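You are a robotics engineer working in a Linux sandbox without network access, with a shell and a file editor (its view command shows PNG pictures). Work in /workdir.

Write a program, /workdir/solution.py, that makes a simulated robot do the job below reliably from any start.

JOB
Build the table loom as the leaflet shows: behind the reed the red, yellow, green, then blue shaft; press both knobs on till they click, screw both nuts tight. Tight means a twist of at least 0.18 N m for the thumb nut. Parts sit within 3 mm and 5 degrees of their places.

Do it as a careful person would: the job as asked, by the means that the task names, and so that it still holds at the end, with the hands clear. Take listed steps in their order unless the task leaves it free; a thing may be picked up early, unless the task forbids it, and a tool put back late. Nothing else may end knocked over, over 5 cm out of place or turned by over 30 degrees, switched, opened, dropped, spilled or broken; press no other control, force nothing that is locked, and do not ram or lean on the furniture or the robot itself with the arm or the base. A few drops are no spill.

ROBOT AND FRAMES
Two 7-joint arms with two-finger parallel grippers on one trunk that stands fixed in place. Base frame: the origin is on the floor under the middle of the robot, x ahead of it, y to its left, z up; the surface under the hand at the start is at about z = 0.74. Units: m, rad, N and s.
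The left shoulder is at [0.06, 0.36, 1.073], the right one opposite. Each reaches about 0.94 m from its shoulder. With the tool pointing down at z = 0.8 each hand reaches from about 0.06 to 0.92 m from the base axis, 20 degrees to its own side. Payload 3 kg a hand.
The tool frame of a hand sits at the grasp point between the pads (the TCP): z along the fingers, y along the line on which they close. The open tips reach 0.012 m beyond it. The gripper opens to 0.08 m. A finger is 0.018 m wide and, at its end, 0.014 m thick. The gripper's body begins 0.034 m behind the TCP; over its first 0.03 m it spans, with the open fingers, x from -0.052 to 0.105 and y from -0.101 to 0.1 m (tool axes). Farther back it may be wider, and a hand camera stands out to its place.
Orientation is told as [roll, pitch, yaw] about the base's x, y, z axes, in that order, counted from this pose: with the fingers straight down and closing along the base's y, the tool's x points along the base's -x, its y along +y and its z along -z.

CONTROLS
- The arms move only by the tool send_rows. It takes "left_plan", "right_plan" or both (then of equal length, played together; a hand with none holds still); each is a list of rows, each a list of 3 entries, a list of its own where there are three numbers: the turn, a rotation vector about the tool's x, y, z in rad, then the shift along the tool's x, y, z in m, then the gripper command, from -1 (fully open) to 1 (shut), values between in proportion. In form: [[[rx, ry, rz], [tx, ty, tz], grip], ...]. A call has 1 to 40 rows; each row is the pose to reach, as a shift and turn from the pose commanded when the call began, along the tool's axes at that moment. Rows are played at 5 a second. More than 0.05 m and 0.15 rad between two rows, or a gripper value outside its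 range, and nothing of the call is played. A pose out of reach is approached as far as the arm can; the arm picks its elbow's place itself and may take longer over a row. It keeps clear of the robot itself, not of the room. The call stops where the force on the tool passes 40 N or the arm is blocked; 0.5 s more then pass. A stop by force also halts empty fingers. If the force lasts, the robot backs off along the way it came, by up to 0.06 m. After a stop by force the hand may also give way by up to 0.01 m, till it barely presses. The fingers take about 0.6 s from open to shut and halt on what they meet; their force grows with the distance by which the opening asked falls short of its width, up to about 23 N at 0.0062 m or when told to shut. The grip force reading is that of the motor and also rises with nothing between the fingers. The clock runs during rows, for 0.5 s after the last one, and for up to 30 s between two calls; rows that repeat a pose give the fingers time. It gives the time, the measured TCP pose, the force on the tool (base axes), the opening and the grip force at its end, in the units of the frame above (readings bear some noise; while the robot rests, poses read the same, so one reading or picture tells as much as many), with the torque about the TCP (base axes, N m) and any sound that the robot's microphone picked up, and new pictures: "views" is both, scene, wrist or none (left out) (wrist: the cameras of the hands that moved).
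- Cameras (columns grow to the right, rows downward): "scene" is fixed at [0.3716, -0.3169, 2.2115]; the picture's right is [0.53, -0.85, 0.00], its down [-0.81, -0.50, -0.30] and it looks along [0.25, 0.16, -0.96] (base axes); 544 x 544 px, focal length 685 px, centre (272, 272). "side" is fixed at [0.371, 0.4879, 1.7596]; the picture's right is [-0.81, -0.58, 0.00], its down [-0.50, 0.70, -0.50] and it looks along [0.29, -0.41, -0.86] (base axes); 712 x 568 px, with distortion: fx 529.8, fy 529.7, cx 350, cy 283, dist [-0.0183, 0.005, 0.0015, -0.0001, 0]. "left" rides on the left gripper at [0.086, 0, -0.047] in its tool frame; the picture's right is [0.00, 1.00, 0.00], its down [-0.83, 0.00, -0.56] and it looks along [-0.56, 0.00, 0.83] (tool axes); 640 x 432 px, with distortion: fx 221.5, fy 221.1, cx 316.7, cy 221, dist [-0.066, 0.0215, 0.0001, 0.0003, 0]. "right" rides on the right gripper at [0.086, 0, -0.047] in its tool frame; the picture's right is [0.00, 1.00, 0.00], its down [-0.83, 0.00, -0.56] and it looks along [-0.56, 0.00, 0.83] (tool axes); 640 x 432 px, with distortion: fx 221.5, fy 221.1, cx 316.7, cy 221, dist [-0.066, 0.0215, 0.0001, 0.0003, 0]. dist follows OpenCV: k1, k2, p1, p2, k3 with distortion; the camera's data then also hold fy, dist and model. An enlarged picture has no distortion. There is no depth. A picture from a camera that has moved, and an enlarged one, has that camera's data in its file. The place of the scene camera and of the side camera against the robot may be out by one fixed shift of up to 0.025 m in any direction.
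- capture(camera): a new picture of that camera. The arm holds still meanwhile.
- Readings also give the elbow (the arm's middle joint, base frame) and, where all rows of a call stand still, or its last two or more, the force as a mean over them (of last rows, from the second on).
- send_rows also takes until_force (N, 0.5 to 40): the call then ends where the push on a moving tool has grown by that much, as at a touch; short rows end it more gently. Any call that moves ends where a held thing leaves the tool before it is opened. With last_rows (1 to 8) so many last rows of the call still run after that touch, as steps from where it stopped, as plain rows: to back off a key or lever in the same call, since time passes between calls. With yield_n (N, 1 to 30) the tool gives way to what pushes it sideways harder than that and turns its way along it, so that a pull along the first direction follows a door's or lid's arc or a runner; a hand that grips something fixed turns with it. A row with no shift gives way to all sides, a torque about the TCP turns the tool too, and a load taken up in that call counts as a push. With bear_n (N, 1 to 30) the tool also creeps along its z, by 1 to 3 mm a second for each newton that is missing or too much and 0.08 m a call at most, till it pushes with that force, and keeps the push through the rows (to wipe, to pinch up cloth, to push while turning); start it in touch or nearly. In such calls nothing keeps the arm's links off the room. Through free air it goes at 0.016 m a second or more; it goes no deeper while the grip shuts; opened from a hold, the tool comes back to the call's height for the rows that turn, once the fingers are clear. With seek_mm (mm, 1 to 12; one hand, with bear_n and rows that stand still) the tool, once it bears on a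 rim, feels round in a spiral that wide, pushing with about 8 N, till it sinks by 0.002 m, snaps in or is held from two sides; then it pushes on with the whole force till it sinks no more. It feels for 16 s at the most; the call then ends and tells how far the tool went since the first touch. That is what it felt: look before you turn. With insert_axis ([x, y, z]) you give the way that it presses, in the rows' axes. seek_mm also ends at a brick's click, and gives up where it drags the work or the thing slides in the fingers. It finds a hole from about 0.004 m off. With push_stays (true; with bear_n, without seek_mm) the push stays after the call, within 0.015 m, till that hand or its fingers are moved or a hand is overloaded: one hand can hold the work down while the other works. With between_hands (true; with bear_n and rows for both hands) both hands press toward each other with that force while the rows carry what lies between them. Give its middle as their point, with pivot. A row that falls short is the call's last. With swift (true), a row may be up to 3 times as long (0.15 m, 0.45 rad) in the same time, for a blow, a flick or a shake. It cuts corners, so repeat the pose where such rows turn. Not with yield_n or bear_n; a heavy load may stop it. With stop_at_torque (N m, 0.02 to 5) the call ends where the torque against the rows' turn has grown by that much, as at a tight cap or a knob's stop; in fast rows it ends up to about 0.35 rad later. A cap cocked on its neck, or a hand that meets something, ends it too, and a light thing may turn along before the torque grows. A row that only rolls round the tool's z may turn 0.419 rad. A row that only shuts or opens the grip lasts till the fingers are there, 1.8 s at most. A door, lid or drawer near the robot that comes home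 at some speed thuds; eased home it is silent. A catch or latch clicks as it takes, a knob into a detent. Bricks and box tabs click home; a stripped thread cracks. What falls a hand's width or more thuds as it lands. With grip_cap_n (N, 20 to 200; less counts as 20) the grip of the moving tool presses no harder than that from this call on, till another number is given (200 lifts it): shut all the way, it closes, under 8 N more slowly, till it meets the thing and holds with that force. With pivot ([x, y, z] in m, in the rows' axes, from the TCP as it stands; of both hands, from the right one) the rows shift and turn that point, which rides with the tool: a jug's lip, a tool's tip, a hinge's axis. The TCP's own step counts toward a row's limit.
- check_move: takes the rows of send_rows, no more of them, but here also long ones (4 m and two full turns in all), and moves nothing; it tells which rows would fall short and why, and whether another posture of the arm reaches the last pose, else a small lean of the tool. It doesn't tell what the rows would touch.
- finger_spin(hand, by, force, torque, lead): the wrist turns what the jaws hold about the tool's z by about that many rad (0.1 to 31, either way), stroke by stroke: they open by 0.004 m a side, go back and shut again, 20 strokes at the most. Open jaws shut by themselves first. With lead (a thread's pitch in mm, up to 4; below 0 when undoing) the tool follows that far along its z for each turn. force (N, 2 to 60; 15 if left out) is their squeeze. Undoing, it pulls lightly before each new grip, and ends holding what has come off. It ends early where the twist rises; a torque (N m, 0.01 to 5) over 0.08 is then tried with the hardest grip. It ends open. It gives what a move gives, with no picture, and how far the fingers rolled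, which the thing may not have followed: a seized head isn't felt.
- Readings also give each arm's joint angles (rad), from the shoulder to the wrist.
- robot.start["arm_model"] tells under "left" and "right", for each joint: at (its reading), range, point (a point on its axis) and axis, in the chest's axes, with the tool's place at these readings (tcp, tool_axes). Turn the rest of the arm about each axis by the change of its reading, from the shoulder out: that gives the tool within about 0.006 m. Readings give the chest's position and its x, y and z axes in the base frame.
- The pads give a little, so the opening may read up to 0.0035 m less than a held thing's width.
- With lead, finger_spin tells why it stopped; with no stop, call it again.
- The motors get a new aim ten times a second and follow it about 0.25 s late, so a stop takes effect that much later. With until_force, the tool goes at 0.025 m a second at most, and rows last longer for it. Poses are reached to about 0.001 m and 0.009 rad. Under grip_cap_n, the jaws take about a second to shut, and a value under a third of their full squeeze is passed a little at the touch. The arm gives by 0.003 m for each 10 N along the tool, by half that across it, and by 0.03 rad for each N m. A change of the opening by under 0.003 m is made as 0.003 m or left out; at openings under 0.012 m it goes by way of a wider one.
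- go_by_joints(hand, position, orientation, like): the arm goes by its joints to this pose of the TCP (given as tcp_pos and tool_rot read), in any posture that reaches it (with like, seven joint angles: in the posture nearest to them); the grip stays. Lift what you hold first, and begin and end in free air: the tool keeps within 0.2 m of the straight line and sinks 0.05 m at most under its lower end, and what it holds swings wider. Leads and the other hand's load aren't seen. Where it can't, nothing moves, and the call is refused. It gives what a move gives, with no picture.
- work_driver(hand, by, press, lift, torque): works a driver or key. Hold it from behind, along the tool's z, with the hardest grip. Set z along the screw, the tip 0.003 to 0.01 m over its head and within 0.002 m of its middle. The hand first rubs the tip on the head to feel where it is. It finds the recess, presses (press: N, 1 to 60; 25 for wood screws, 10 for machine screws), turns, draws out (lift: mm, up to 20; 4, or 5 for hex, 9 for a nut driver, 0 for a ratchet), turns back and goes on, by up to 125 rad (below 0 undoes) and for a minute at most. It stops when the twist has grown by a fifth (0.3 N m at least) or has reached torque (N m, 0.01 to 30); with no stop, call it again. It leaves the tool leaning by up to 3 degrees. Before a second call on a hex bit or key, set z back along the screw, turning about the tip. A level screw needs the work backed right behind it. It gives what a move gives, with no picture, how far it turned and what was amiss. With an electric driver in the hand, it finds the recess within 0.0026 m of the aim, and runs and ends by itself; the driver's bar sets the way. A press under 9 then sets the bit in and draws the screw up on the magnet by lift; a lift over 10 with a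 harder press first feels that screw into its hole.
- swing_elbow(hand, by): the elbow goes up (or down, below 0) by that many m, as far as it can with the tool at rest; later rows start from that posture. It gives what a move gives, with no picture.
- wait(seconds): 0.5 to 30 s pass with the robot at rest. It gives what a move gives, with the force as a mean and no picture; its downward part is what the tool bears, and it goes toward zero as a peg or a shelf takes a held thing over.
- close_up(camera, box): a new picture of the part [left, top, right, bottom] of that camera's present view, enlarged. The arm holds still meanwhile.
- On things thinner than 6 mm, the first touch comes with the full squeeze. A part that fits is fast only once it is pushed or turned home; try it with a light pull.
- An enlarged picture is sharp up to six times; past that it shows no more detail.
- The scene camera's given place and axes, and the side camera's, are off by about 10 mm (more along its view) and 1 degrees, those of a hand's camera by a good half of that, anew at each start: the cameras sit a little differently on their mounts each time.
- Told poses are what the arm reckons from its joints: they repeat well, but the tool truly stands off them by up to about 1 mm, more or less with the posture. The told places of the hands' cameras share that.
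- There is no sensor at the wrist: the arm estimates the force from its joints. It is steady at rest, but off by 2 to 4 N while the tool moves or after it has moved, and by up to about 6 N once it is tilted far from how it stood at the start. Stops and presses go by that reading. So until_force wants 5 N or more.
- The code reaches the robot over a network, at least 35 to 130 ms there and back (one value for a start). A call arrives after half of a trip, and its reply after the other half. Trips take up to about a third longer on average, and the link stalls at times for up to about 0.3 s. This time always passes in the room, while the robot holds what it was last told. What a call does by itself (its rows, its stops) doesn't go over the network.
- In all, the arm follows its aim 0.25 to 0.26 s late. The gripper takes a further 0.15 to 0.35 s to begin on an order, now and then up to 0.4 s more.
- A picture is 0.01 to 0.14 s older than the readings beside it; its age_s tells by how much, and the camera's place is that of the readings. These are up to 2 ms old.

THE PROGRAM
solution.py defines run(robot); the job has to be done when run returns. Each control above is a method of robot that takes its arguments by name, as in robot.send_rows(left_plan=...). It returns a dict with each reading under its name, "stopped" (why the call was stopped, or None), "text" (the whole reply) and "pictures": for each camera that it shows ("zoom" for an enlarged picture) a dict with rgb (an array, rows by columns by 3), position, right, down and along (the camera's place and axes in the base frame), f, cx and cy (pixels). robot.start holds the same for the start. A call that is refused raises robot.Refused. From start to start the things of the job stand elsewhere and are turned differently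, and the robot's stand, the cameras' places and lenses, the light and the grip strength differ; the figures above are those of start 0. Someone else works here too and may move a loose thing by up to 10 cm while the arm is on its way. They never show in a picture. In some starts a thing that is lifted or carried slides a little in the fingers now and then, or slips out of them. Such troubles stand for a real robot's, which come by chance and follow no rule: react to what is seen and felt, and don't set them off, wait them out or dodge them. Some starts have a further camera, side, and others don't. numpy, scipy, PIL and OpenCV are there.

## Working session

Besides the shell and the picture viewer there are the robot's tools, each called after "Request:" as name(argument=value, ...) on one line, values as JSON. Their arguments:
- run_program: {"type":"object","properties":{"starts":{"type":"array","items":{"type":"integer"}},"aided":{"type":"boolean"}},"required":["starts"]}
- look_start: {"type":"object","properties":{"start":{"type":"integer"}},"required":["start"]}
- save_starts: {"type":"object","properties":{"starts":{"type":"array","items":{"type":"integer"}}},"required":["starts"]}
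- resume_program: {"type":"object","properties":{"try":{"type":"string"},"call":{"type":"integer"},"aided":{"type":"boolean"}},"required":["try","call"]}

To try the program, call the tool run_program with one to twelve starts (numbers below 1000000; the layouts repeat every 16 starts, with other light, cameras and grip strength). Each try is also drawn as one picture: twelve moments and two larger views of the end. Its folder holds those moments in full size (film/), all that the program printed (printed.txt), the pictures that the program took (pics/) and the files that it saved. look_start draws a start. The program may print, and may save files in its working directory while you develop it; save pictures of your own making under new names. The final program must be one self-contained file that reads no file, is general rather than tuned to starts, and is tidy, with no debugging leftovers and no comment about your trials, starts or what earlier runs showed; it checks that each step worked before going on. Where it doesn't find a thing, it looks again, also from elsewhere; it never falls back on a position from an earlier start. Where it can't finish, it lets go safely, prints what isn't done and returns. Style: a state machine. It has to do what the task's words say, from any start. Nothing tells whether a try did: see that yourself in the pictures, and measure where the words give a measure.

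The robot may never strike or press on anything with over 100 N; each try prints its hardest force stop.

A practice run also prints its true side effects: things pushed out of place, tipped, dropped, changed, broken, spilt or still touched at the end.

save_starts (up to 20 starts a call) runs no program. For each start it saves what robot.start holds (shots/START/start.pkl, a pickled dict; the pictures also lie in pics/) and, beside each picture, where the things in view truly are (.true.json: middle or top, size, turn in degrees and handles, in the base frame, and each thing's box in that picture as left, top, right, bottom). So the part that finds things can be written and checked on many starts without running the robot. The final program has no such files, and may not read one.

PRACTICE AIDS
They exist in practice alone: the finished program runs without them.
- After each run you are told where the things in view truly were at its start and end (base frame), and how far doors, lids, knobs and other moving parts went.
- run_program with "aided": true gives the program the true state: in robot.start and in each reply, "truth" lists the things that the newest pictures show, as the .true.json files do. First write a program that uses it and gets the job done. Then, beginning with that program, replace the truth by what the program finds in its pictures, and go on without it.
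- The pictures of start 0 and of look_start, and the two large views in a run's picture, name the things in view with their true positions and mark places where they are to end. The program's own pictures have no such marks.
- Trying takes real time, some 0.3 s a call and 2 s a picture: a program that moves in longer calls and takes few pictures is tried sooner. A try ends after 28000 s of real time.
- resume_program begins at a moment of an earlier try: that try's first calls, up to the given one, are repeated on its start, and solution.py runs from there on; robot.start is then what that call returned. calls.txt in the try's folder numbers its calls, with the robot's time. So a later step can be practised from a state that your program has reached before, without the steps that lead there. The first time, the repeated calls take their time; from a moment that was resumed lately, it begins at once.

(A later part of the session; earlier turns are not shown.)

```bash
cd /workdir && ls && ls src && wc -l src/*.py && cat src/60_plan.py
```

```text
dev
log.txt
pics
runs
shots
solution.py
src
src_ctx6
start0
tmp
tools
10_geom.py
20_shape.py
25_parts.py
30_view.py
35_find.py
40_arm.py
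50_bench.py
60_plan.py
70_hands.py
90_machine.py
   82 src/10_geom.py
  169 src/20_shape.py
   47 src/25_parts.py
  217 src/30_view.py
  239 src/35_find.py
  200 src/40_arm.py
  144 src/50_bench.py
  301 src/60_plan.py
  227 src/70_hands.py
  368 src/90_machine.py
 1994 total
# ---------------------------------------------------------------- choosing hand and grip

FINGER_ROOM = (0.009, 0.006, 0.0035)
BACK_OFF = 0.07
MOST_WINDING = 148 * DEG
AWKWARD = 4.0
DETOUR = 12.0


class Grasp:
    """How a form of part may be held: across its width, at a height and an offset along it (mm), with a tilt.

    Far offsets are not firm enough for fitting. Leans and rolls let the hand come at a slant to take the part.
    rooms are the gaps that the open fingers may keep; shortfall is by how much they may stop early.
    """

    def __init__(self, width, heights, offsets=(0,), tilts=(0,), leans=(0,), spins=2, rolls=(0,), places=(shift(),),
                 rooms=FINGER_ROOM, shortfall=2):
        self.width, self.leans, self.rooms, self.shortfall = width * MM, np.array(leans) * DEG, rooms, shortfall * MM
        self.spins = [turn(z=2 * np.pi * k / spins) for k in range(spins)]
        self.rolls = [turn(x=roll * DEG) for roll in rolls]
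        self.grips = []
        for (rank, height), offset, tilt in itertools.product(enumerate(heights), offsets, tilts):
            cost = 0.3 * rank + (offset / 30) ** 2 + (tilt / 25) ** 2
            for place, yaw in itertools.product(places, (0, np.pi)[:1 + (spins == 1)]):
                self.grips.append((cost, abs(offset) <= 40, place @ tool_at((offset * MM, 0, height * MM), yaw, tilt * DEG)))
        self.grips.sort(key=first)


def first(option):
    return option[0]


def both_ways(*values):
    return (0,) + tuple(sign * value for value in values for sign in (1, -1))


GRASPS = {
    "base": Grasp(36.6, (25.5, 28), both_ways(18, 32), both_ways(10, 20, 30), spins=1,
                  places=pair(lambda s: upright(0.1167 * s, 0.014, 0, 90 * DEG))),
    "side": Grasp(16, (88, 94), both_ways(15), both_ways(10, 20, 30, 38)),
    "post": Grasp(22, (157, 164), both_ways(14, 28, 40), both_ways(10, 20, 30, 40, 48), both_ways(8), spins=1),
    "beam": Grasp(16, (16, 19), both_ways(20, 40, 70, 95), both_ways(10, 20, 30)),
    "top": Grasp(44, (14.5, 17), both_ways(20, 40, 70), both_ways(10, 20, 30)),
    "cap": Grasp(22, (27, 28.5), both_ways(20, 40, 65), both_ways(10, 20, 30)),
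    "shaft": Grasp(6, (101, 104), (-12,), both_ways(10), both_ways(4, 8, 12, 16)),
    "reed": Grasp(8, (139,), both_ways(15, 30), both_ways(10), both_ways(6, 12, 16, 20, 24)),
    "roller": Grasp(31, (1, 2.5), both_ways(15), both_ways(10, 20), spins=1, rolls=both_ways(10, 12, 13, 14, 15, 16),
                    rooms=FINGER_ROOM + (0.001,), shortfall=7),
    "knob": Grasp(33, (17, 19), (0,), (0, 15, 30, 40, 45, 50), spins=24),
    "nut": Grasp(25, (14.5, 16.5), (0,), both_ways(15, 30), spins=12),
}


def raised(pose, height):
    return shift(z=height) @ pose


def backed(tool, way):
    return tool @ shift(z=-way)


def strain(arm, room, tools, opening):
    """What it costs to have the hand at all of these poses; infinite where it cannot be there."""
    slack = min(arm.slack(tool) for tool in tools)
    wound = abs(arm.winding(tools[0])[0])
    slant = np.arccos(min(1, -tools[0][2, 2]))
    if slack < 0 or wound > MOST_WINDING or slant > 56 * DEG:
        return np.inf
    cost = 2 * np.exp(-slack / 0.015) + (wound / MOST_WINDING) ** 6 + slant ** 2
    for pose in arm.shunned:
        distance, angle = apart(pose, tools[0])
        cost += 6 * np.exp(-(distance / 0.15) ** 2 - (angle / 0.3) ** 2)
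    hand = hand_boxes(opening)
    for wanted, placed in ((0.002, [(hand, tool) for tool in tools]), (0.004, [(np.array(HAND_BODY), tools[0])]),
                           (0.01, [arm.limb(tools[0])])):
        gap = 5 * wanted
        for boxes, pose in placed:
            gap = room.gap(boxes, pose, gap)
            if gap < 0:
                return np.inf
        cost += 3 * np.exp(-gap / wanted)
    return cost


class Move:
    """One hand takes a part by a grip and brings it to a goal: a seat or a free spot."""

    def __init__(self, cost, arm, part, grip, taking, goal):
        self.cost, self.arm, self.part, self.grip, self.goal = cost, arm, part, grip, goal
        self.spin, self.lean, self.opening = taking
        self.origin = part.pose
        self.seat, self.place = None, None
        self.attempts, self.turned = 0, 0.0

    def tool(self):
        return taking_tool(self.origin, self.grip, self.spin, self.lean)


def taking_tool(pose, grip, spin, lean):
    """The tool's pose on a standing part. With a lean the fingers pinch it at a slant, and deeper, as it will sag."""
    return pose @ spin @ shift(*grip[:3, 3] - 0.035 * lean ** 2 * UP) @ turn(x=lean) @ shift(*-grip[:3, 3]) @ grip


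def best_taking(arm, bench, part, pose, grip):
    """The cheapest way to take a part that stands at pose: its cost, and spin, lean and opening."""
    grasp, best = part.grasp, (np.inf, None)
    others = bench.solids(part) + [bench.table]
    for spin in (spin @ roll for spin in grasp.spins for roll in grasp.rolls):
        room = None
        for lean in grasp.leans:
            tool = taking_tool(pose, grip, spin, lean)
            tools = [tool, backed(tool, 0.02), backed(tool, 0.045), raised(tool, 0.02)]
            if (lean / 0.15) ** 2 > best[0] or any(arm.slack(t) < 0 for t in tools):
                continue
            room = room or Room(others + [(part.shape, pose @ spin)])
            for spare in grasp.rooms:
                opening = grasp.width + 2 * spare + 0.024 * abs(np.sin(lean))
                cost = strain(arm, room, tools, opening) + (lean / 0.15) ** 2
                if cost < best[0]:
                    best = cost, (spin, lean, opening)
    return best


def best_putting(arm, bench, part, goal, grip, seat=None):
    """The cheapest way to put a held part at goal: its cost, and the goal as the part is to be turned."""
    grasp, best = part.grasp, (np.inf, None)
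    if seat and part.name == "nut" and grip[2, 2] > -0.999:
        return best
    if seat and part.name == "knob" and goal[1, 2] * arm.sign < 0:
        return best
    room, (drop, depth) = bench.room(part), (seat.drop, seat.depth) if seat else (0, 0.01)
    for spin in grasp.spins:
        tools = [goal @ spin @ shift(z=way) @ grip for way in (drop, (drop + depth) / 2, depth + 0.01)]
        cost = strain(arm, room, tools + [backed(tools[0], 0.03)], grasp.width + 2 * grasp.rooms[-1])
        if cost < best[0]:
            best = cost, goal @ spin
    return best


# An option is a tuple of cost, hand, grip and what has been worked out for it. Lists of options are sorted by cost.

def holds(arms, part, any_grip=False):
    return [(cost, arm, grip, None) for cost, firm, grip in part.grasp.grips if firm or any_grip for arm in arms]


def worked_out(options, work):
    """The options for which work(hand, grip) finds a way, with the cost of that way added."""
    ways = [(cost, arm, grip, *work(arm, grip)) for cost, arm, grip, _ in options]
    return sorted(((cost + extra, arm, grip, way) for cost, arm, grip, extra, way in ways if extra < np.inf), key=first)


def cheapest(options, work):
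    """The option that costs least together with the way that work finds for it: that cost, the option and the way."""
    best = np.inf, None, None
    for option in options:
        if option[0] >= best[0]:
            break
        extra, way = work(*option[1:3])
        best = min(best, (option[0] + extra, option, way), key=first)
    return best


def taker(bench, part, pose):
    return lambda arm, grip: best_taking(arm, bench, part, pose, grip)


def putter(bench, part, goal, seat=None):
    return lambda arm, grip: best_putting(arm, bench, part, goal, grip, seat)


def ways_to_seat(arms, bench, part, seat):
    return worked_out(holds(arms, part), putter(bench, part, bench.base.pose @ seat.pose, seat))


def best_move(bench, part, puttings):
    """The move for the cheapest way to put a part by which it can also be taken, or None."""
    cost, option, taking = cheapest(puttings, taker(bench, part, part.pose))
    return option and Move(cost, option[1], part, option[2], taking, option[3])


def vantages(arm, room, mouth):
    """Poses of the tool on one level: over the mouth of a seat, then where the camera sees past the load."""
    part, spots = arm.load, [(0, 0)]
    if not part.kind.round:
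        eye = (inverse(arm.held) @ arm.lens)[:3, 3]
        along = np.sign(eye[0]) * (min(part.shape.bounds[1, 0], 0.115) + 0.02 - abs(eye[0]))
        half, top = part.shape.bounds[1, 1:]
        aside = np.clip(half * (eye[2] + 0.035) / (eye[2] - top) + 0.015, 0.045, 0.075)
        spots += [(along, side * aside) for side in (-1, 1)]
    hand = hand_boxes(arm.width)
    for level in np.arange(0.035, 0.2, 0.015):
        tools = [arm.drawn_in(mouth @ shift(*spot, level) @ inverse(arm.held)) for spot in spots]
        way = arm.through(tools[0], tools[1:] + tools[:1], step=0.015)
        if all(min(room.gap(hand, tool), room.gap(part.shape.filled, tool @ arm.held)) > 0.012 for tool in way):
            break
    return tools


def backing_tool(arm, bench, roller):
    """Where shut fingers stand against the short end of a roller's axle."""
    end = upright(*apply(roller.pose, np.array([-0.123, 0, 0])), yaw_of(bench.base.pose))
    tools = [end @ turn(x=lean) @ turn(y=-5 * DEG) @ tool_at((-0.009, 0, 0.003), yaw)
             for yaw in (0, np.pi) for lean in np.array(both_ways(10, 20, 30)) * DEG]
    room = bench.room()
    return min(tools, key=lambda tool: strain(arm, room, [shift(*-0.005 * end[:3, 0]) @ tool], SHUT))


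def spots_to_park(bench, later, part):
    """Upright poses on the table that have room around them now and on a later bench, nearest to the part first."""
    grain, margin = 0.03, 0.022
    taken = [[solid] for solid in bench.solids(part) + later.solids(part)]
    blocked = ~bench.free | bench.cells(taken + [[(b.base.shape, b.base.pose) for b in (bench, later)]], margin)
    blocked[:5], blocked[:, :10], blocked[:, -10:] = True, True, True
    front, right = bench.bounds[0] + (0.012 + part.shape.bounds[1, 1], 0.0)
    yaws = [0] if part.kind.round else np.arange(0, np.pi * (1 + part.kind.flips), np.pi / 4)
    poses = [upright(x, y, TABLE_Z, yaw) for x in np.arange(front, 0.9, grain)
             for y in np.arange(right, bench.bounds[1, 1], grain) for yaw in yaws]
    for pose in sorted(poses, key=lambda pose: np.linalg.norm(pose[:3, 3] - part.pose[:3, 3])):
        corners = apply(pose, part.shape.corners)[:, :2]
        if np.all((corners > bench.bounds[0]) & (corners < bench.bounds[1])):
            if not (bench.cells([[(part.shape, pose)]]) & blocked).any():
                yield pose


def parking_move(bench, later, part, takings, onward):
    """A move to a free spot from which, on the later bench, one of the onward options can follow; or None."""
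    best, found = None, 0
    for spot in spots_to_park(bench, later, part):
        cost, option, goal = cheapest(takings, putter(bench, part, spot))
        prospect = cheapest(onward, taker(later, part, spot))[0] if option else np.inf
        if prospect < DETOUR + AWKWARD:
            cost += prospect + 4 * apart(spot, part.pose)[0]
            if not best or cost < best.cost:
                best = Move(cost, option[1], part, option[2], option[3], goal)
            found += 1 if prospect < DETOUR else 0.2
            if found >= 10:
                break
    return best


def resting_place(arm, bench, origin):
    """Where a hand can set its load down: where it came from, else in another stand or on the table."""
    part = arm.load
    stands = [pose for shape, pose in bench.stands if shape is STANDS.get(part.kind.form)]
    free = [pose for pose in stands if all(apart(pose, other.pose)[0] > 0.02 for other in bench.parts)]
    for goal in itertools.chain([origin], free, spots_to_park(bench, bench, part)):
        putting = best_putting(arm, bench, part, goal, inverse(arm.held))[1]
        if putting is not None:
            return putting
    return origin


def clearing_move(arms, bench, steps):
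    """Parks a part that lies in the way of the base, or that would be hard to take when its turn comes."""
    base, goal = bench.base, bench.workplace()
    swept = bench.cells([] if goal is None else [[(base.shape, base.pose), (base.shape, goal)]], 0.008)
    for part in bench.parts:
        if part is base or part.seat or part.kind.form in STANDS:
            continue
        later, seats = bench.foreseen(steps, part)
        in_way = (bench.cells([[(part.shape, part.pose)]]) & swept).any()
        cost = np.inf if in_way else cheapest(holds(arms, part), taker(later, part, part.pose))[0]
        if cost > AWKWARD:
            takings = worked_out(holds(arms, part, any_grip=True), taker(bench, part, part.pose))
            if takings and takings[0][0] < cost - 2:
                onward = [option for seat in seats for option in ways_to_seat(arms, later, part, seat)]
                onward += [(DETOUR + option[0], *option[1:]) for option in holds(arms, part)]
                move = parking_move(bench, later, part, takings, sorted(onward, key=first))
                if move:
                    return move
    return None


def drawing_move(arms, bench):
    """The move that draws the base to where the hands reach all of the loom; None once it is there."""
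    base, goal = bench.base, bench.workplace()
    return None if goal is None else best_move(bench, base, worked_out(holds(arms, base), putter(bench, base, goal)))


def fitting_move(arms, bench, seats):
    """A move for the hardest of the seats that a part can go to directly, else to a spot on the way; or None."""
    direct, relays = [], []
    for seat in seats:
        parts = bench.loose(seat.kind)
        options = ways_to_seat(arms, bench, parts[0], seat) if parts else []
        moves = [move for move in (best_move(bench, part, options) for part in parts) if move]
        for move in sorted(moves, key=lambda move: move.cost)[:1]:
            move.seat, move.place = seat, inverse(bench.base.pose) @ move.goal
            direct.append(move)
        relays += [(part, options) for part in parts if options and part.kind.form not in STANDS]
    if direct:
        return max(direct, key=lambda move: move.cost)
    for part, options in relays:
        takings = worked_out(holds(arms, part, any_grip=True), taker(bench, part, part.pose))
        move = parking_move(bench, bench, part, takings, options)
        if move:
            return move
    return None
```

```bash
cd /workdir && cat src/90_machine.py
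```

```text
# ---------------------------------------------------------------- the state machine

NUDGES = MM * np.array([(0, 0)] + sorted(itertools.product(both_ways(1.2, 2.4, 3.6), both_ways(0.8, 1.6)),
                                         key=lambda nudge: np.hypot(nudge[0], 2 * nudge[1])))
MOST_SETBACKS = 14
THREAD_PITCH = 0.001
NUT_TORQUE = 0.3


class Builder(Hands):
    """Each state is a method that does one step, checks it and returns the name of the next state.

    A step that fails raises Setback, which leads to the state recover.
    """

    def __init__(self, robot):
        super().__init__(robot)
        self.steps = leaflet()
        self.move = None
        self.setbacks = 0

    def run(self, state="survey"):
        while state != "done":
            try:
                state = getattr(self, state)()
            except (Setback, self.robot.Refused) as trouble:
                print("Setback:", trouble)
                self.setbacks += 1
                state = "recover" if self.setbacks <= MOST_SETBACKS else "give_up"

    @property
    def aside(self):
        """How far to shift the points of view, so that a second look differs from the first."""
        return (0, 0.08, -0.08)[self.setbacks % 3]

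    def open_seats(self):
        return [[seat for seat in step if not seat.part] for step in self.steps if not all(seat.part for seat in step)]

    def let_go(self, arm, opening):
        arm.load = None
        arm.jaws(opening)
        arm.go(arm.drawn_in(backed(arm.pose, BACK_OFF)), step=0.015)

    # ---- finding things

    def survey(self):
        bounds, base = self.find_table(self.aside)
        if base is None:
            raise Setback("the base is not in sight")
        for arm in self.arms[::-1]:
            base = self.calibrate(arm, base)
        views = self.sweep(bounds)
        bounds[0, 0] = table_bounds(views)[0, 0]
        self.bench = Bench(bounds, base)
        self.take_stock(views)
        if self.bench.lacking():
            self.take_stock(views + self.sweep(bounds, 0.08))
        return "choose"

    def take_stock(self, views):
        bench = self.bench
        for name in bench.lacking():
            self.spot(views, name)
        bench.free = bare(views, bench.bounds, TABLE_Z) | bench.cells([[solid] for solid in bench.solids()], 0.025)
        note("stock", bench.lacking(), views[:9], bench.solids())

    def search(self):
        bench, part = self.bench, self.lost
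        if part:
            if part is not bench.base and part in bench.parts:
                bench.parts.remove(part)
            y = part.pose[1, 3] + self.aside
            views = [self.look_from_above(y), self.look_from_front(y)]
            if part is not bench.base:
                near = np.clip(part.pose[:2, 3] + [[-0.13], [0.13]], *bench.bounds)
                found = self.spot(views, part.name, near)
                note("search", found, views, bench.solids())
            elif not self.find_base(views):
                raise Setback("the base is not in sight")
            self.lost = None
            if not bench.lacking():
                return "choose"
        self.take_stock(self.sweep(bench.bounds, self.aside))
        seats = self.open_seats()[0]
        if not any(bench.loose(seat.kind) for seat in seats):
            raise Setback(f"no {seats[0].kind} is in sight")
        return "choose"

    def choose(self):
        bench, steps = self.bench, self.open_seats()
        self.move = None
        if not steps:
            return "inspect"
        if self.lost or not any(bench.loose(seat.kind) for seat in steps[0]):
            return "search"
        self.move = setting_up(self.arms, bench) or next_move(self.arms, bench, steps[0])
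        return "sight"

    # ---- fetching a part

    def sight(self):
        move, bench = self.move, self.bench
        arm, part = move.arm, move.part
        arm.opening = move.opening
        self.travel(arm, arm.drawn_in(backed(move.tool(), BACK_OFF)))
        views = self.study(arm, part.shape, part.pose)
        pose, merit = locate(views, part.kind, part.pose, bench.solids(part))
        note("sight", merit, inverse(part.pose) @ pose, views, [(part.shape, pose)])
        if merit < SURE:
            self.lost = part
            raise Setback(f"the {part.name} is not where it was")
        part.pose = move.origin = pose
        return "take"

    def take(self):
        move = self.move
        arm, part, tool = move.arm, move.part, move.tool()
        self.lost = part
        if arm.go(backed(tool, 0.028), step=0.02, until_force=15) or arm.close_in(tool):
            raise Setback(f"the fingers met something on their way to the {part.name}")
        arm.jaws(SHUT)
        note("take", arm.width * 1e3, inverse(tool) @ arm.pose)
        if not -0.0025 < arm.width - GRASPS[part.kind.form].width < 0.0025 + 0.01 * abs(move.lean):
            arm.jaws(move.opening)
            raise Setback(f"the {part.name} is not between the fingers")
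        slid = twist(untwist(inverse(tool) @ arm.pose) * (1, 0, 1, 0, 1, 0))
        self.lost, arm.load, arm.held = None, part, inverse(move.grip @ slid)
        return "draw" if part is self.bench.base else "carry"

    def draw(self):
        move = self.move
        arm, base = move.arm, move.part
        arm.held = inverse(arm.pose) @ base.pose
        stopped = arm.go(move.goal @ inverse(arm.held), step=0.008, until_force=25)
        note("draw", arm.width * 1e3, stopped, arm.force)
        base.pose, self.lost = arm.pose @ arm.held, base
        self.let_go(arm, move.opening)
        if stopped:
            raise Setback("the base has met something")
        return "search"

    def carry(self):
        move = self.move
        arm, part = move.arm, move.part
        arm.go(raised(arm.pose, 0.025), step=0.008)
        way = (move.seat.depth if move.seat else 0) + 0.012
        self.travel(arm, move.goal @ shift(z=way) @ move.grip)
        note("carry", arm.width * 1e3)
        return "park" if not move.seat else "brace" if part.name == "knob" else "aim"

    def park(self):
        move = self.move
        arm, part = move.arm, move.part
        self.feel(arm, [arm.look(apply(arm.pose @ arm.held, 1.3 * part.shape.corners))])
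        arm.close_in(move.goal @ inverse(arm.held))
        part.pose = move.goal
        note("park", inverse(move.goal) @ arm.pose @ arm.held, arm.force)
        self.let_go(arm, move.opening)
        return "choose"

    # ---- setting a part into its seat

    def aim(self):
        move, bench = self.move, self.bench
        arm, part, seat = move.arm, move.part, move.seat
        mouth, views = move.goal @ shift(z=seat.depth), []
        ends = part.shape.bounds[:, 0].clip(-0.11, 0.11) * (not part.kind.round)
        over, *aside = vantages(arm, bench.room(part), mouth)
        arm.go(over, step=0.025)
        for tool in aside or [over]:
            arm.go(tool, step=0.025)
            views.append(arm.look(apply(bench.base.pose @ shift(z=0.05), 2 * bench.base.shape.corners)))
            self.feel(arm, views[-1:])
            views += [arm.look(apply(mouth, around((x, 0, 0), 0.035))) for x in np.unique(ends)]
        self.gauge(views, seat)
        note("aim", views, [(p.shape, p.pose) for p in bench.parts if p.place is not None])
        move.goal = bench.actual(seat, move.place)
        note("goal", inverse(bench.base.pose @ move.place) @ move.goal)
        arm.go(over, move.goal @ shift(z=seat.depth + 0.02) @ inverse(arm.held), step=0.025)
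        return "insert"

    def height(self):
        """How far the load still is from its place, along the axis of its seat."""
        arm = self.move.arm
        return (inverse(self.move.goal) @ arm.pose @ arm.held)[2, 3]

    def poise(self):
        """Holds the load just outside its seat; each further attempt tries another spot nearby."""
        move = self.move
        arm = move.arm
        if move.attempts == len(NUDGES):
            raise Setback(f"the {move.seat.name} does not go in")
        goal = move.goal @ shift(*NUDGES[move.attempts])
        move.attempts += 1
        arm.go(goal @ shift(z=move.seat.depth + 0.003) @ inverse(arm.held), step=0.008)
        arm.centre(arm.held[:3, 3], goal)
        note("over", inverse(move.goal) @ arm.pose @ arm.held)

    def withdraw(self):
        move = self.move
        move.arm.go(shift(*move.goal[:3, 2] * (move.seat.depth + 0.004 - self.height())) @ move.arm.pose, step=0.005)

    def sink(self, level):
        """Lowers the load along the seat's axis to a level above its place. Returns how far its higher end lags."""
        move = self.move
        arm, part = move.arm, move.part
        stopped = arm.close_in(shift(*move.goal[:3, 2] * (level - 0.0005 - self.height())) @ arm.aim, 7)
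        self.feel(arm, [arm.look(apply(arm.pose @ arm.held, part.shape.corners))])
        ends = apply(inverse(move.goal) @ part.pose, part.shape.bounds * (1, 0, 0))[:, 2]
        note("sink", bool(stopped), inverse(move.goal) @ part.pose, ends * 1e3, arm.force)
        return ends.max() - level

    def insert(self):
        move = self.move
        seat = move.seat
        self.poise()
        started = max(seat.depth - 0.006, seat.drop)
        if self.sink(started) > 0.003 or (started > seat.drop + 0.001 and self.sink(seat.drop) > 0.005):
            self.withdraw()
            return "aim" if move.attempts % 4 == 1 else "insert"
        return "screw" if move.part.name == "nut" else "release"

    def screw(self):
        move = self.move
        arm, way = move.arm, move.seat.drop
        arm.load, self.lost, stops = None, move.part, 0
        for _ in range(7):
            rolled, stopped = arm.spin(5 * np.pi, THREAD_PITCH, NUT_TORQUE)
            note("spin", rolled, stopped, inverse(move.goal) @ arm.pose @ arm.held, arm.width * 1e3)
            way, stops = max(0, way - rolled / (2 * np.pi) * THREAD_PITCH), (stops + 1) * stopped
            if stops == 2:
                self.lost = None
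                return "release"
            arm.go(shift(*apply(move.goal, move.grip[:3, 3] + way * UP) - arm.point) @ arm.pose, step=0.005)
        raise Setback(f"the {move.seat.name} does not get tight")

    # ---- pressing a knob on

    def brace(self):
        move, bench = self.move, self.bench
        helper, (roller,) = move.arm.other, bench.hosts(move.seat)
        helper.opening = SHUT
        outward = -bench.base.pose[:3, 0]
        self.cross(helper, raised(shift(*0.012 * outward) @ backing_tool(helper, bench, roller), 0.08))
        views = [helper.look(apply(bench.base.pose, 2 * bench.base.shape.corners)),
                 helper.look(apply(roller.pose, roller.shape.corners))]
        self.gauge(views, move.seat)
        note("brace", views, [(p.shape, p.pose) for p in bench.parts if p.place is not None])
        tool = backing_tool(helper, bench, roller)
        helper.go(shift(*0.008 * outward) @ tool, step=0.02)
        helper.close_in(tool, 6)
        note("braced", inverse(tool) @ helper.pose, helper.force)
        return "align"

    def align(self):
        move, bench = self.move, self.bench
        arm, part, seat = move.arm, move.part, move.seat
        goal = bench.actual(seat, move.place)
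        eye = (inverse(arm.held) @ arm.lens)[:2, 3]
        aside = -unit(eye) * max(np.linalg.norm(eye), 0.025)
        arm.go(goal @ shift(*aside, seat.depth + 0.01) @ inverse(arm.held), step=0.012)
        self.feel(arm, [arm.look(apply(arm.pose @ arm.held, 1.3 * part.shape.corners))])
        views = [arm.look(apply(goal, around((0, 0, 0.01), 0.016)))]
        stub, merit = settle(views, STUB, goal, np.array([0.004, 0.004, 0.001, 0, 0, 0]))
        note("stub", merit, inverse(goal) @ stub, views, [(STUB, stub)])
        move.goal = stub if merit > SURE else goal
        return "press"

    def press(self):
        move = self.move
        arm, seat, inward = move.arm, move.seat, -move.goal[:3, 2]
        helper = arm.other
        self.poise()
        arm.told = ""
        arm.close_in(shift(*inward * (seat.depth + 0.001)) @ arm.aim, 6)
        force = 0
        for _ in range(24):
            if "snap" in arm.told or force > (34 if self.height() < 0.011 else 9):
                break
            force = self.squeeze(arm, 0.0015 * inward)
            note("push", inverse(move.goal) @ arm.pose @ arm.held, force, (arm.point - helper.point) @ inward * 1e3)
        if "snap" not in arm.told:
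            self.squeeze(arm, -0.0003 * max(force, 1) * inward)
            self.withdraw()
            return "align"
        arm.load = None
        self.squeeze(arm, -0.0003 * max(force, 1) * inward)
        arm.jaws(0.042)
        helper.go(shift(*inward * 0.012) @ helper.pose, step=0.01)
        self.cross(helper, helper.home)
        return "release"

    # ---- checking the work

    def release(self):
        move = self.move
        arm, part, seat = move.arm, move.part, move.seat
        part.pose, part.seat, part.place, seat.part = move.goal, seat, move.place, part
        self.let_go(arm, max(arm.width, GRASPS[part.kind.form].width + 2 * FINGER_ROOM[-1]))
        return "check"

    def check(self):
        move, bench = self.move, self.bench
        arm, part = move.arm, move.part
        pose, home = (None, False) if part.name == "knob" else self.examine(self.study(arm, part.shape, part.pose), part)
        if not home:
            views = self.look_over(part)
            self.gauge(views, part.seat)
            pose, home = self.examine(views, part)
        if not home:
            name, part.seat.part, part.seat, part.place = part.seat.name, None, None, None
            part.pose, self.lost = (part.pose, part) if pose is None else (pose, None)
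            raise Setback(f"the {name} does not sit in its place")
        part.pose = bench.actual(part.seat, part.place)
        return "choose"

    def inspect(self):
        bench = self.bench
        views = self.look_over(bench.base)
        self.gauge(views, self.steps[0][0])
        for part in bench.parts:
            if part.seat:
                pose, home = self.examine(views, part)
                if pose is not None and not home:
                    print(f"Not done: the {part.seat.name} is out of its place.")
        for arm in self.arms:
            self.cross(arm, arm.home)
        print("All steps of the leaflet are done.")
        return "done"

    # ---- after a setback

    def clear_hands(self):
        """Puts back what a hand still holds and takes both hands away from the work."""
        move = self.move
        for arm in sorted(self.arms, key=lambda arm: arm.load is not None):
            part = arm.load
            if part and arm.width < 0.5 * GRASPS[part.kind.form].width:
                part.pose, self.lost, arm.load = arm.pose @ arm.held, part, None
            elif part:
                if part is not self.bench.base:
                    self.travel(arm, raised(move.origin @ move.spin @ inverse(arm.held), 0.03))
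                    arm.close_in(move.tool() if move.lean else move.origin @ move.spin @ inverse(arm.held))
                    part.pose = move.origin
                self.let_go(arm, move.opening)
            if apart(arm.pose, arm.home)[0] > 0.05:
                if arm.point[2] < 1.0:
                    arm.go(arm.drawn_in(backed(arm.pose, 0.04)), step=0.01)
                try:
                    self.cross(arm, arm.home)
                except Setback:
                    arm.unwind()

    def recover(self):
        self.clear_hands()
        return "choose" if self.bench else "survey"

    def give_up(self):
        try:
            self.clear_hands()
        except (Setback, self.robot.Refused) as trouble:
            print("The hands are not clear:", trouble)
        print("Not done:", ", ".join(seat.name for step in self.open_seats() for seat in step) or "the last look")
        return "done"


def run(robot):
    Builder(robot).run()
```

```bash
cd /workdir && cat src/10_geom.py src/20_shape.py src/25_parts.py
```

```text
import copy
import itertools

import cv2
import numpy as np
from scipy.spatial.transform import Rotation

MM = 0.001
DEG = np.pi / 180
UP = np.array([0.0, 0.0, 1.0])
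HANDS = ("left", "right")


# ---------------------------------------------------------------- rigid motions

def shift(x=0.0, y=0.0, z=0.0):
    pose = np.eye(4)
    pose[:3, 3] = x, y, z
    return pose


def turn(x=0.0, y=0.0, z=0.0):
    pose = np.eye(4)
    pose[:3, :3] = cv2.Rodrigues(np.array([x, y, z], float))[0]
    return pose


def twist(six):
    """The pose that shifts by the first three numbers and turns by the last three."""
    pose = turn(*six[3:])
    pose[:3, 3] = six[:3]
    return pose


def untwist(pose):
    return np.r_[pose[:3, 3], Rotation.from_matrix(pose[:3, :3]).as_rotvec()]


def inverse(pose):
    back = np.eye(4)
    back[:3, :3] = pose[:3, :3].T
    back[:3, 3] = -pose[:3, :3].T @ pose[:3, 3]
    return back


def apply(pose, points):
    return points @ pose[:3, :3].T + pose[:3, 3]


def upright(x, y, z, yaw):
    return shift(x, y, z) @ turn(z=yaw)


def yaw_of(pose):
    return np.arctan2(pose[1, 0], pose[0, 0])


def wrap(angle, period=2 * np.pi):
    return (angle + period / 2) % period - period / 2


def unit(vectors):
    return vectors / (np.linalg.norm(vectors, axis=-1, keepdims=True) + 1e-12)


def apart(a, b):
    """Distance and angle between two poses."""
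    six = untwist(inverse(a) @ b)
    return np.linalg.norm(six[:3]), np.linalg.norm(six[3:])


def around(point, half):
    """The corners of a cube about a point."""
    return np.array(list(itertools.product((-half, half), repeat=3))) + point


def blend(a, b, share):
    pose = a @ turn(*untwist(inverse(a) @ b)[3:] * share)
    pose[:3, 3] = a[:3, 3] + (b[:3, 3] - a[:3, 3]) * share
    return pose


# ---------------------------------------------------------------- solids

def block(x, y, z):
    """A box from three spans in mm; a single number is a width about zero."""
    spans = [(-s / 2, s / 2) if np.isscalar(s) else sorted(s) for s in (x, y, z)]
    return np.array(spans, float).T * MM


def rod(axis, span, diameter, at=(0, 0, 0)):
    """A cylinder along a local axis, in mm."""
    return axis, np.array(sorted(span)) * MM, diameter / 2 * MM, np.array(at, float) * MM


def along_edge(a, b):
    length = np.linalg.norm(b - a) / MM
    count = max(3, int(3.2 * np.sqrt(length)))
    inset = min(0.25, 1.0 / length)
    share = np.linspace(inset, 1 - inset, count)[:, None]
    return a + share * (b - a), np.tile(unit(b - a), (count, 1))


def round_rim(axis, level, radius, at):
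    angle = np.linspace(0, 2 * np.pi, int(12 * np.sqrt(radius / MM)), endpoint=False)[:, None]
    u, v, w = np.roll(np.eye(3), -axis - 1, axis=0)
    out = np.cos(angle) * u + np.sin(angle) * v
    return at + level * w + radius * out, np.cross(w, out)


class Shape:
    """Blocks less cuts, plus rods. Holes and printed patches add only edges; a plain solid shows only its contour."""

    def __init__(self, blocks=(), cuts=(), rods=(), holes=(), patches=(), plain=False):
        self.rods, self.plain = list(rods), plain
        edges = []
        self.boxes = np.zeros((0, 2, 3))
        if len(blocks):
            self._carve(blocks, cuts, edges)
        for axis, span, radius, at in list(rods) + list(holes):
            edges += [round_rim(axis, level, radius, at) for level in span]
        for low, high in patches:
            corners = [np.where(pick, high, low) for pick in ((0, 0, 0), (1, 0, 0), (1, 1, 0), (0, 1, 0))]
            edges += [along_edge(corners[k - 1], corners[k]) for k in range(4)]
        self.points = np.vstack([e[0] for e in edges])
        self.tangents = np.vstack([e[1] for e in edges])
        filled = list(self.boxes)
        for axis, span, radius, at in self.rods:
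            filled.append(np.array([at - radius, at + radius]))
            filled[-1][:, axis] = span
        self.filled = np.array(filled)
        self.bounds = np.array([self.filled[:, 0].min(0), self.filled[:, 1].max(0)])
        self.corners = np.array(list(itertools.product(*self.bounds.T)))

    def _carve(self, blocks, cuts, edges):
        ticks = [np.unique(np.round([b[:, k] for b in list(blocks) + list(cuts)], 7)) for k in range(3)]
        middles = np.stack(np.meshgrid(*[(t[1:] + t[:-1]) / 2 for t in ticks], indexing="ij"), -1)

        def inside(boxes):
            found = np.zeros(middles.shape[:3], bool)
            for low, high in boxes:
                found |= np.all((middles > low) & (middles < high), -1)
            return found

        solid = inside(blocks) & ~inside(cuts)
        padded = np.pad(solid, 1).astype(int)
        for axis in range(3):
            order = np.roll([0, 1, 2], -axis)
            cells = padded.transpose(order)
            crease = (cells[:, 1:, 1:] + cells[:, :-1, 1:] + cells[:, 1:, :-1] + cells[:, :-1, :-1]) % 2
            for j, k in np.argwhere(crease.any(0)):
                for run in np.flatnonzero(np.diff(crease[:, j, k])).reshape(-1, 2):
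                    ends = np.zeros((2, 3))
                    ends[:, order] = [[ticks[order[0]][i], ticks[order[1]][j], ticks[order[2]][k]] for i in run]
                    edges.append(along_edge(*ends))
        boxes, rest = [], solid.copy()
        while rest.any():
            low = np.argwhere(rest)[0]
            high = low + 1
            for axis in range(3):
                while high[axis] < solid.shape[axis]:
                    wider = high + np.eye(3, dtype=int)[axis]
                    if not solid[tuple(map(slice, low, wider))].all():
                        break
                    high = wider
            rest[tuple(map(slice, low, high))] = False
            boxes.append([[ticks[k][end[k]] for k in range(3)] for end in (low, high)])
        self.boxes = np.array(boxes)

    def outline(self, eye):
        """Points and tangents of all edges, with the flanks of the rods as seen from eye."""
        points, tangents = [self.points], [self.tangents]
        for axis, span, radius, at in self.rods:
            w = np.eye(3)[axis]
            to_eye = (eye - at) * (1 - w)
            near = min(radius / (np.linalg.norm(to_eye) + 1e-9), 1.0)
            for side in (-1, 1):
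                out = near * unit(to_eye) + side * np.sqrt(1 - near ** 2) * np.cross(w, unit(to_eye))
                flank = along_edge(*(at + radius * out + level * w for level in span))
                points.append(flank[0])
                tangents.append(flank[1])
        points, tangents = np.vstack(points), np.vstack(tangents)
        if self.plain:
            aside = 0.0004 * unit(np.cross(tangents, points - eye))
            inner = np.all([self.hides(eye, 3 * (points + side * aside) - 2 * eye) for side in (-1, 1)], 0)
            return points[~inner], tangents[~inner]
        return points, tangents

    def hides(self, eye, points, swell=-0.00015):
        """Which points lie behind or in this solid, seen from eye; all in its own frame."""
        ray = points - eye
        ray = np.where(np.abs(ray) < 1e-9, 1e-9, ray)
        low = (self.boxes[:, None, 0] - swell - eye) / ray
        high = (self.boxes[:, None, 1] + swell - eye) / ray
        enter, leave = np.minimum(low, high).max(-1), np.maximum(low, high).min(-1)
        hidden = ((enter < leave) & (enter < 1) & (leave > 0)).any(0)
        for axis, span, radius, at in self.rods:
            across = 1 - np.eye(3)[axis]
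            a, b = (ray ** 2) @ across, ray @ ((eye - at) * across)
            square = b ** 2 - a * ((eye - at) ** 2 @ across - (radius + swell) ** 2)
            root = np.sqrt(np.maximum(square, 0))
            ends = (span[:, None] + [[-swell], [swell]] - eye[axis]) / ray[:, axis]
            enter = np.maximum((-b - root) / a, ends.min(0))
            leave = np.minimum((-b + root) / a, ends.max(0))
            hidden |= (square > 0) & (enter < leave) & (enter < 1) & (leave > 0)
        return hidden


class Group:
    """Several shapes, each at a place in a common frame, that are fitted to a picture as one."""

    def __init__(self, members):
        self.members = members
        self.corners = np.vstack([apply(place, shape.corners) for shape, place in members])

    def outline(self, eye):
        edges = [(place, *shape.outline(apply(inverse(place), eye))) for shape, place in self.members]
        return (np.vstack([apply(place, points) for place, points, _ in edges]),
                np.vstack([tangents @ place[:3, :3].T for place, _, tangents in edges]))

    def hides(self, eye, points):
        backs = [(shape, inverse(place)) for shape, place in self.members]
        return np.any([shape.hides(apply(back, eye), apply(back, points)) for shape, back in backs], 0)


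class Room:
    """The boxes of a number of placed solids, for asking how near something comes to them."""

    def __init__(self, solids):
        self.middles = np.vstack([apply(pose, shape.filled.mean(1)) for shape, pose in solids])
        self.axes = np.vstack([np.tile(pose[:3, :3].T, (len(shape.filled), 1, 1)) for shape, pose in solids])
        self.halves = np.vstack([(shape.filled[:, 1] - shape.filled[:, 0]) / 2 for shape, _ in solids])

    def gap(self, boxes, pose, most=0.04):
        """The least distance of boxes at pose from the solids, as far as a parting plane shows it."""
        middles, halves, own = apply(pose, boxes.mean(1)), (boxes[:, 1] - boxes[:, 0]) / 2, pose[:3, :3].T
        between = self.middles[:, None] - middles
        rough = np.abs(between @ own.T) - halves - np.einsum("mj,mjk->mk", self.halves, np.abs(self.axes @ own.T))[:, None]
        solid, box = np.nonzero(rough.max(2) < most)
        if not len(solid):
            return most
        axes = self.axes[solid]
        crossed = unit(np.cross(axes[:, :, None], own).reshape(-1, 9, 3))
        normals = np.concatenate([axes, crossed], 1)
        gaps = (np.abs(np.einsum("nad,nd->na", normals, between[solid, box]))
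                - np.einsum("naj,nj->na", np.abs(normals @ axes.transpose(0, 2, 1)), self.halves[solid])
                - np.einsum("naj,nj->na", np.abs(normals @ own.T), halves[box]))
        gaps[np.abs(normals).sum(2) < 0.5] = -1
        return min(most, np.maximum(gaps.max(1), rough[solid, box].max(1)).min())


# ---------------------------------------------------------------- the parts of the loom
# Each part has its origin under its middle, its length along x and its thickness along y.
# The base has x to the weaver's right and y to the back.

def pair(make):
    return [make(-1), make(1)]


def about(middle, width):
    return middle - width / 2, middle + width / 2


SHAPES = {
    "base": Shape(
        [block(270, 324, (0, 26))],
        pair(lambda s: block(about(113 * s, 16.8), 300.8, (10, 26)))
        + pair(lambda s: block(about(87 * s, 22.8), about(14, 106.8), (10, 26)))
        + [block(170.8, about(-58, 8.8), (10, 26))],
        patches=[block(90.4, about(-143, 26.4), (26, 26))]),
    "side": Shape(
        [block(300, 16, (0, 100))],
        pair(lambda s: block(about(92 * s, 11.2), 16, (64, 100)))
        + pair(lambda s: block(about(132 * s, 17), 16, (90, 100)))),
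    "beam": Shape([block(268, 16, (0, 26))], pair(lambda s: block(about(113 * s, 17), 16, (0, 6)))),
    "post": Shape(
        [block(106, 22, (0, 166))],
        [block(about(x, 7), (3.5, 11), (52, 166)) for x in (-36, -12, 12, 36)],
        [rod(2, (166, 194), 6, (0, -4, 0))]),
    "top": Shape([block(212, 44, (0, 16))], holes=pair(lambda s: rod(2, (0, 16), 7, (91 * s, 0, 0)))),
    "cap": Shape([block(190, 22, (0, 24))], [block(170.8, 8.8, (0, 10))]),
    "shaft": Shape([block(166, 6, (0, 105))], [block(141, 6, (11, 90))]),
    "reed": Shape([block(170, 8, (0, 135))], [block(146, 8, (62, 121))]),
    "roller": Shape(rods=[rod(0, (-123, 141.5), 10), rod(0, (-103, 103), 26), rod(0, (-70, 70), 31)]),
    "knob": Shape(rods=[rod(2, (0, 8), 21.5), rod(2, (8.3, 20), 33), rod(2, (20, 22.2), 28)], plain=True),
    "nut": Shape(rods=[rod(2, (0, 6.6), 13.6), rod(2, (6.6, 14.5), 24.5), rod(2, (14.5, 16), 23.3)],
                 holes=[rod(2, (0, 16), 6.45)]),
}
# The fixed stand under a part as it is delivered, and the coloured piece of a part.
RACK = Shape([block(186, 50, (-5, 15))], [block(171, 9, (0, 15))])
CRADLE = Shape(pair(lambda s: block(about(112.5 * s, 12), 74, (-21, 7)))
               + pair(lambda s: block(213, about(37 * s, 16), (-21, -13))))
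STANDS = {"shaft": RACK, "reed": RACK, "roller": CRADLE}
STUB = Shape(rods=[rod(2, (-2, 18.5), 10)])
MARKS = {"shaft": Shape([block(166, 6, (90, 105))], plain=True),
         "roller": Shape(rods=[rod(0, (-70, 70), 31)], plain=True)}
```

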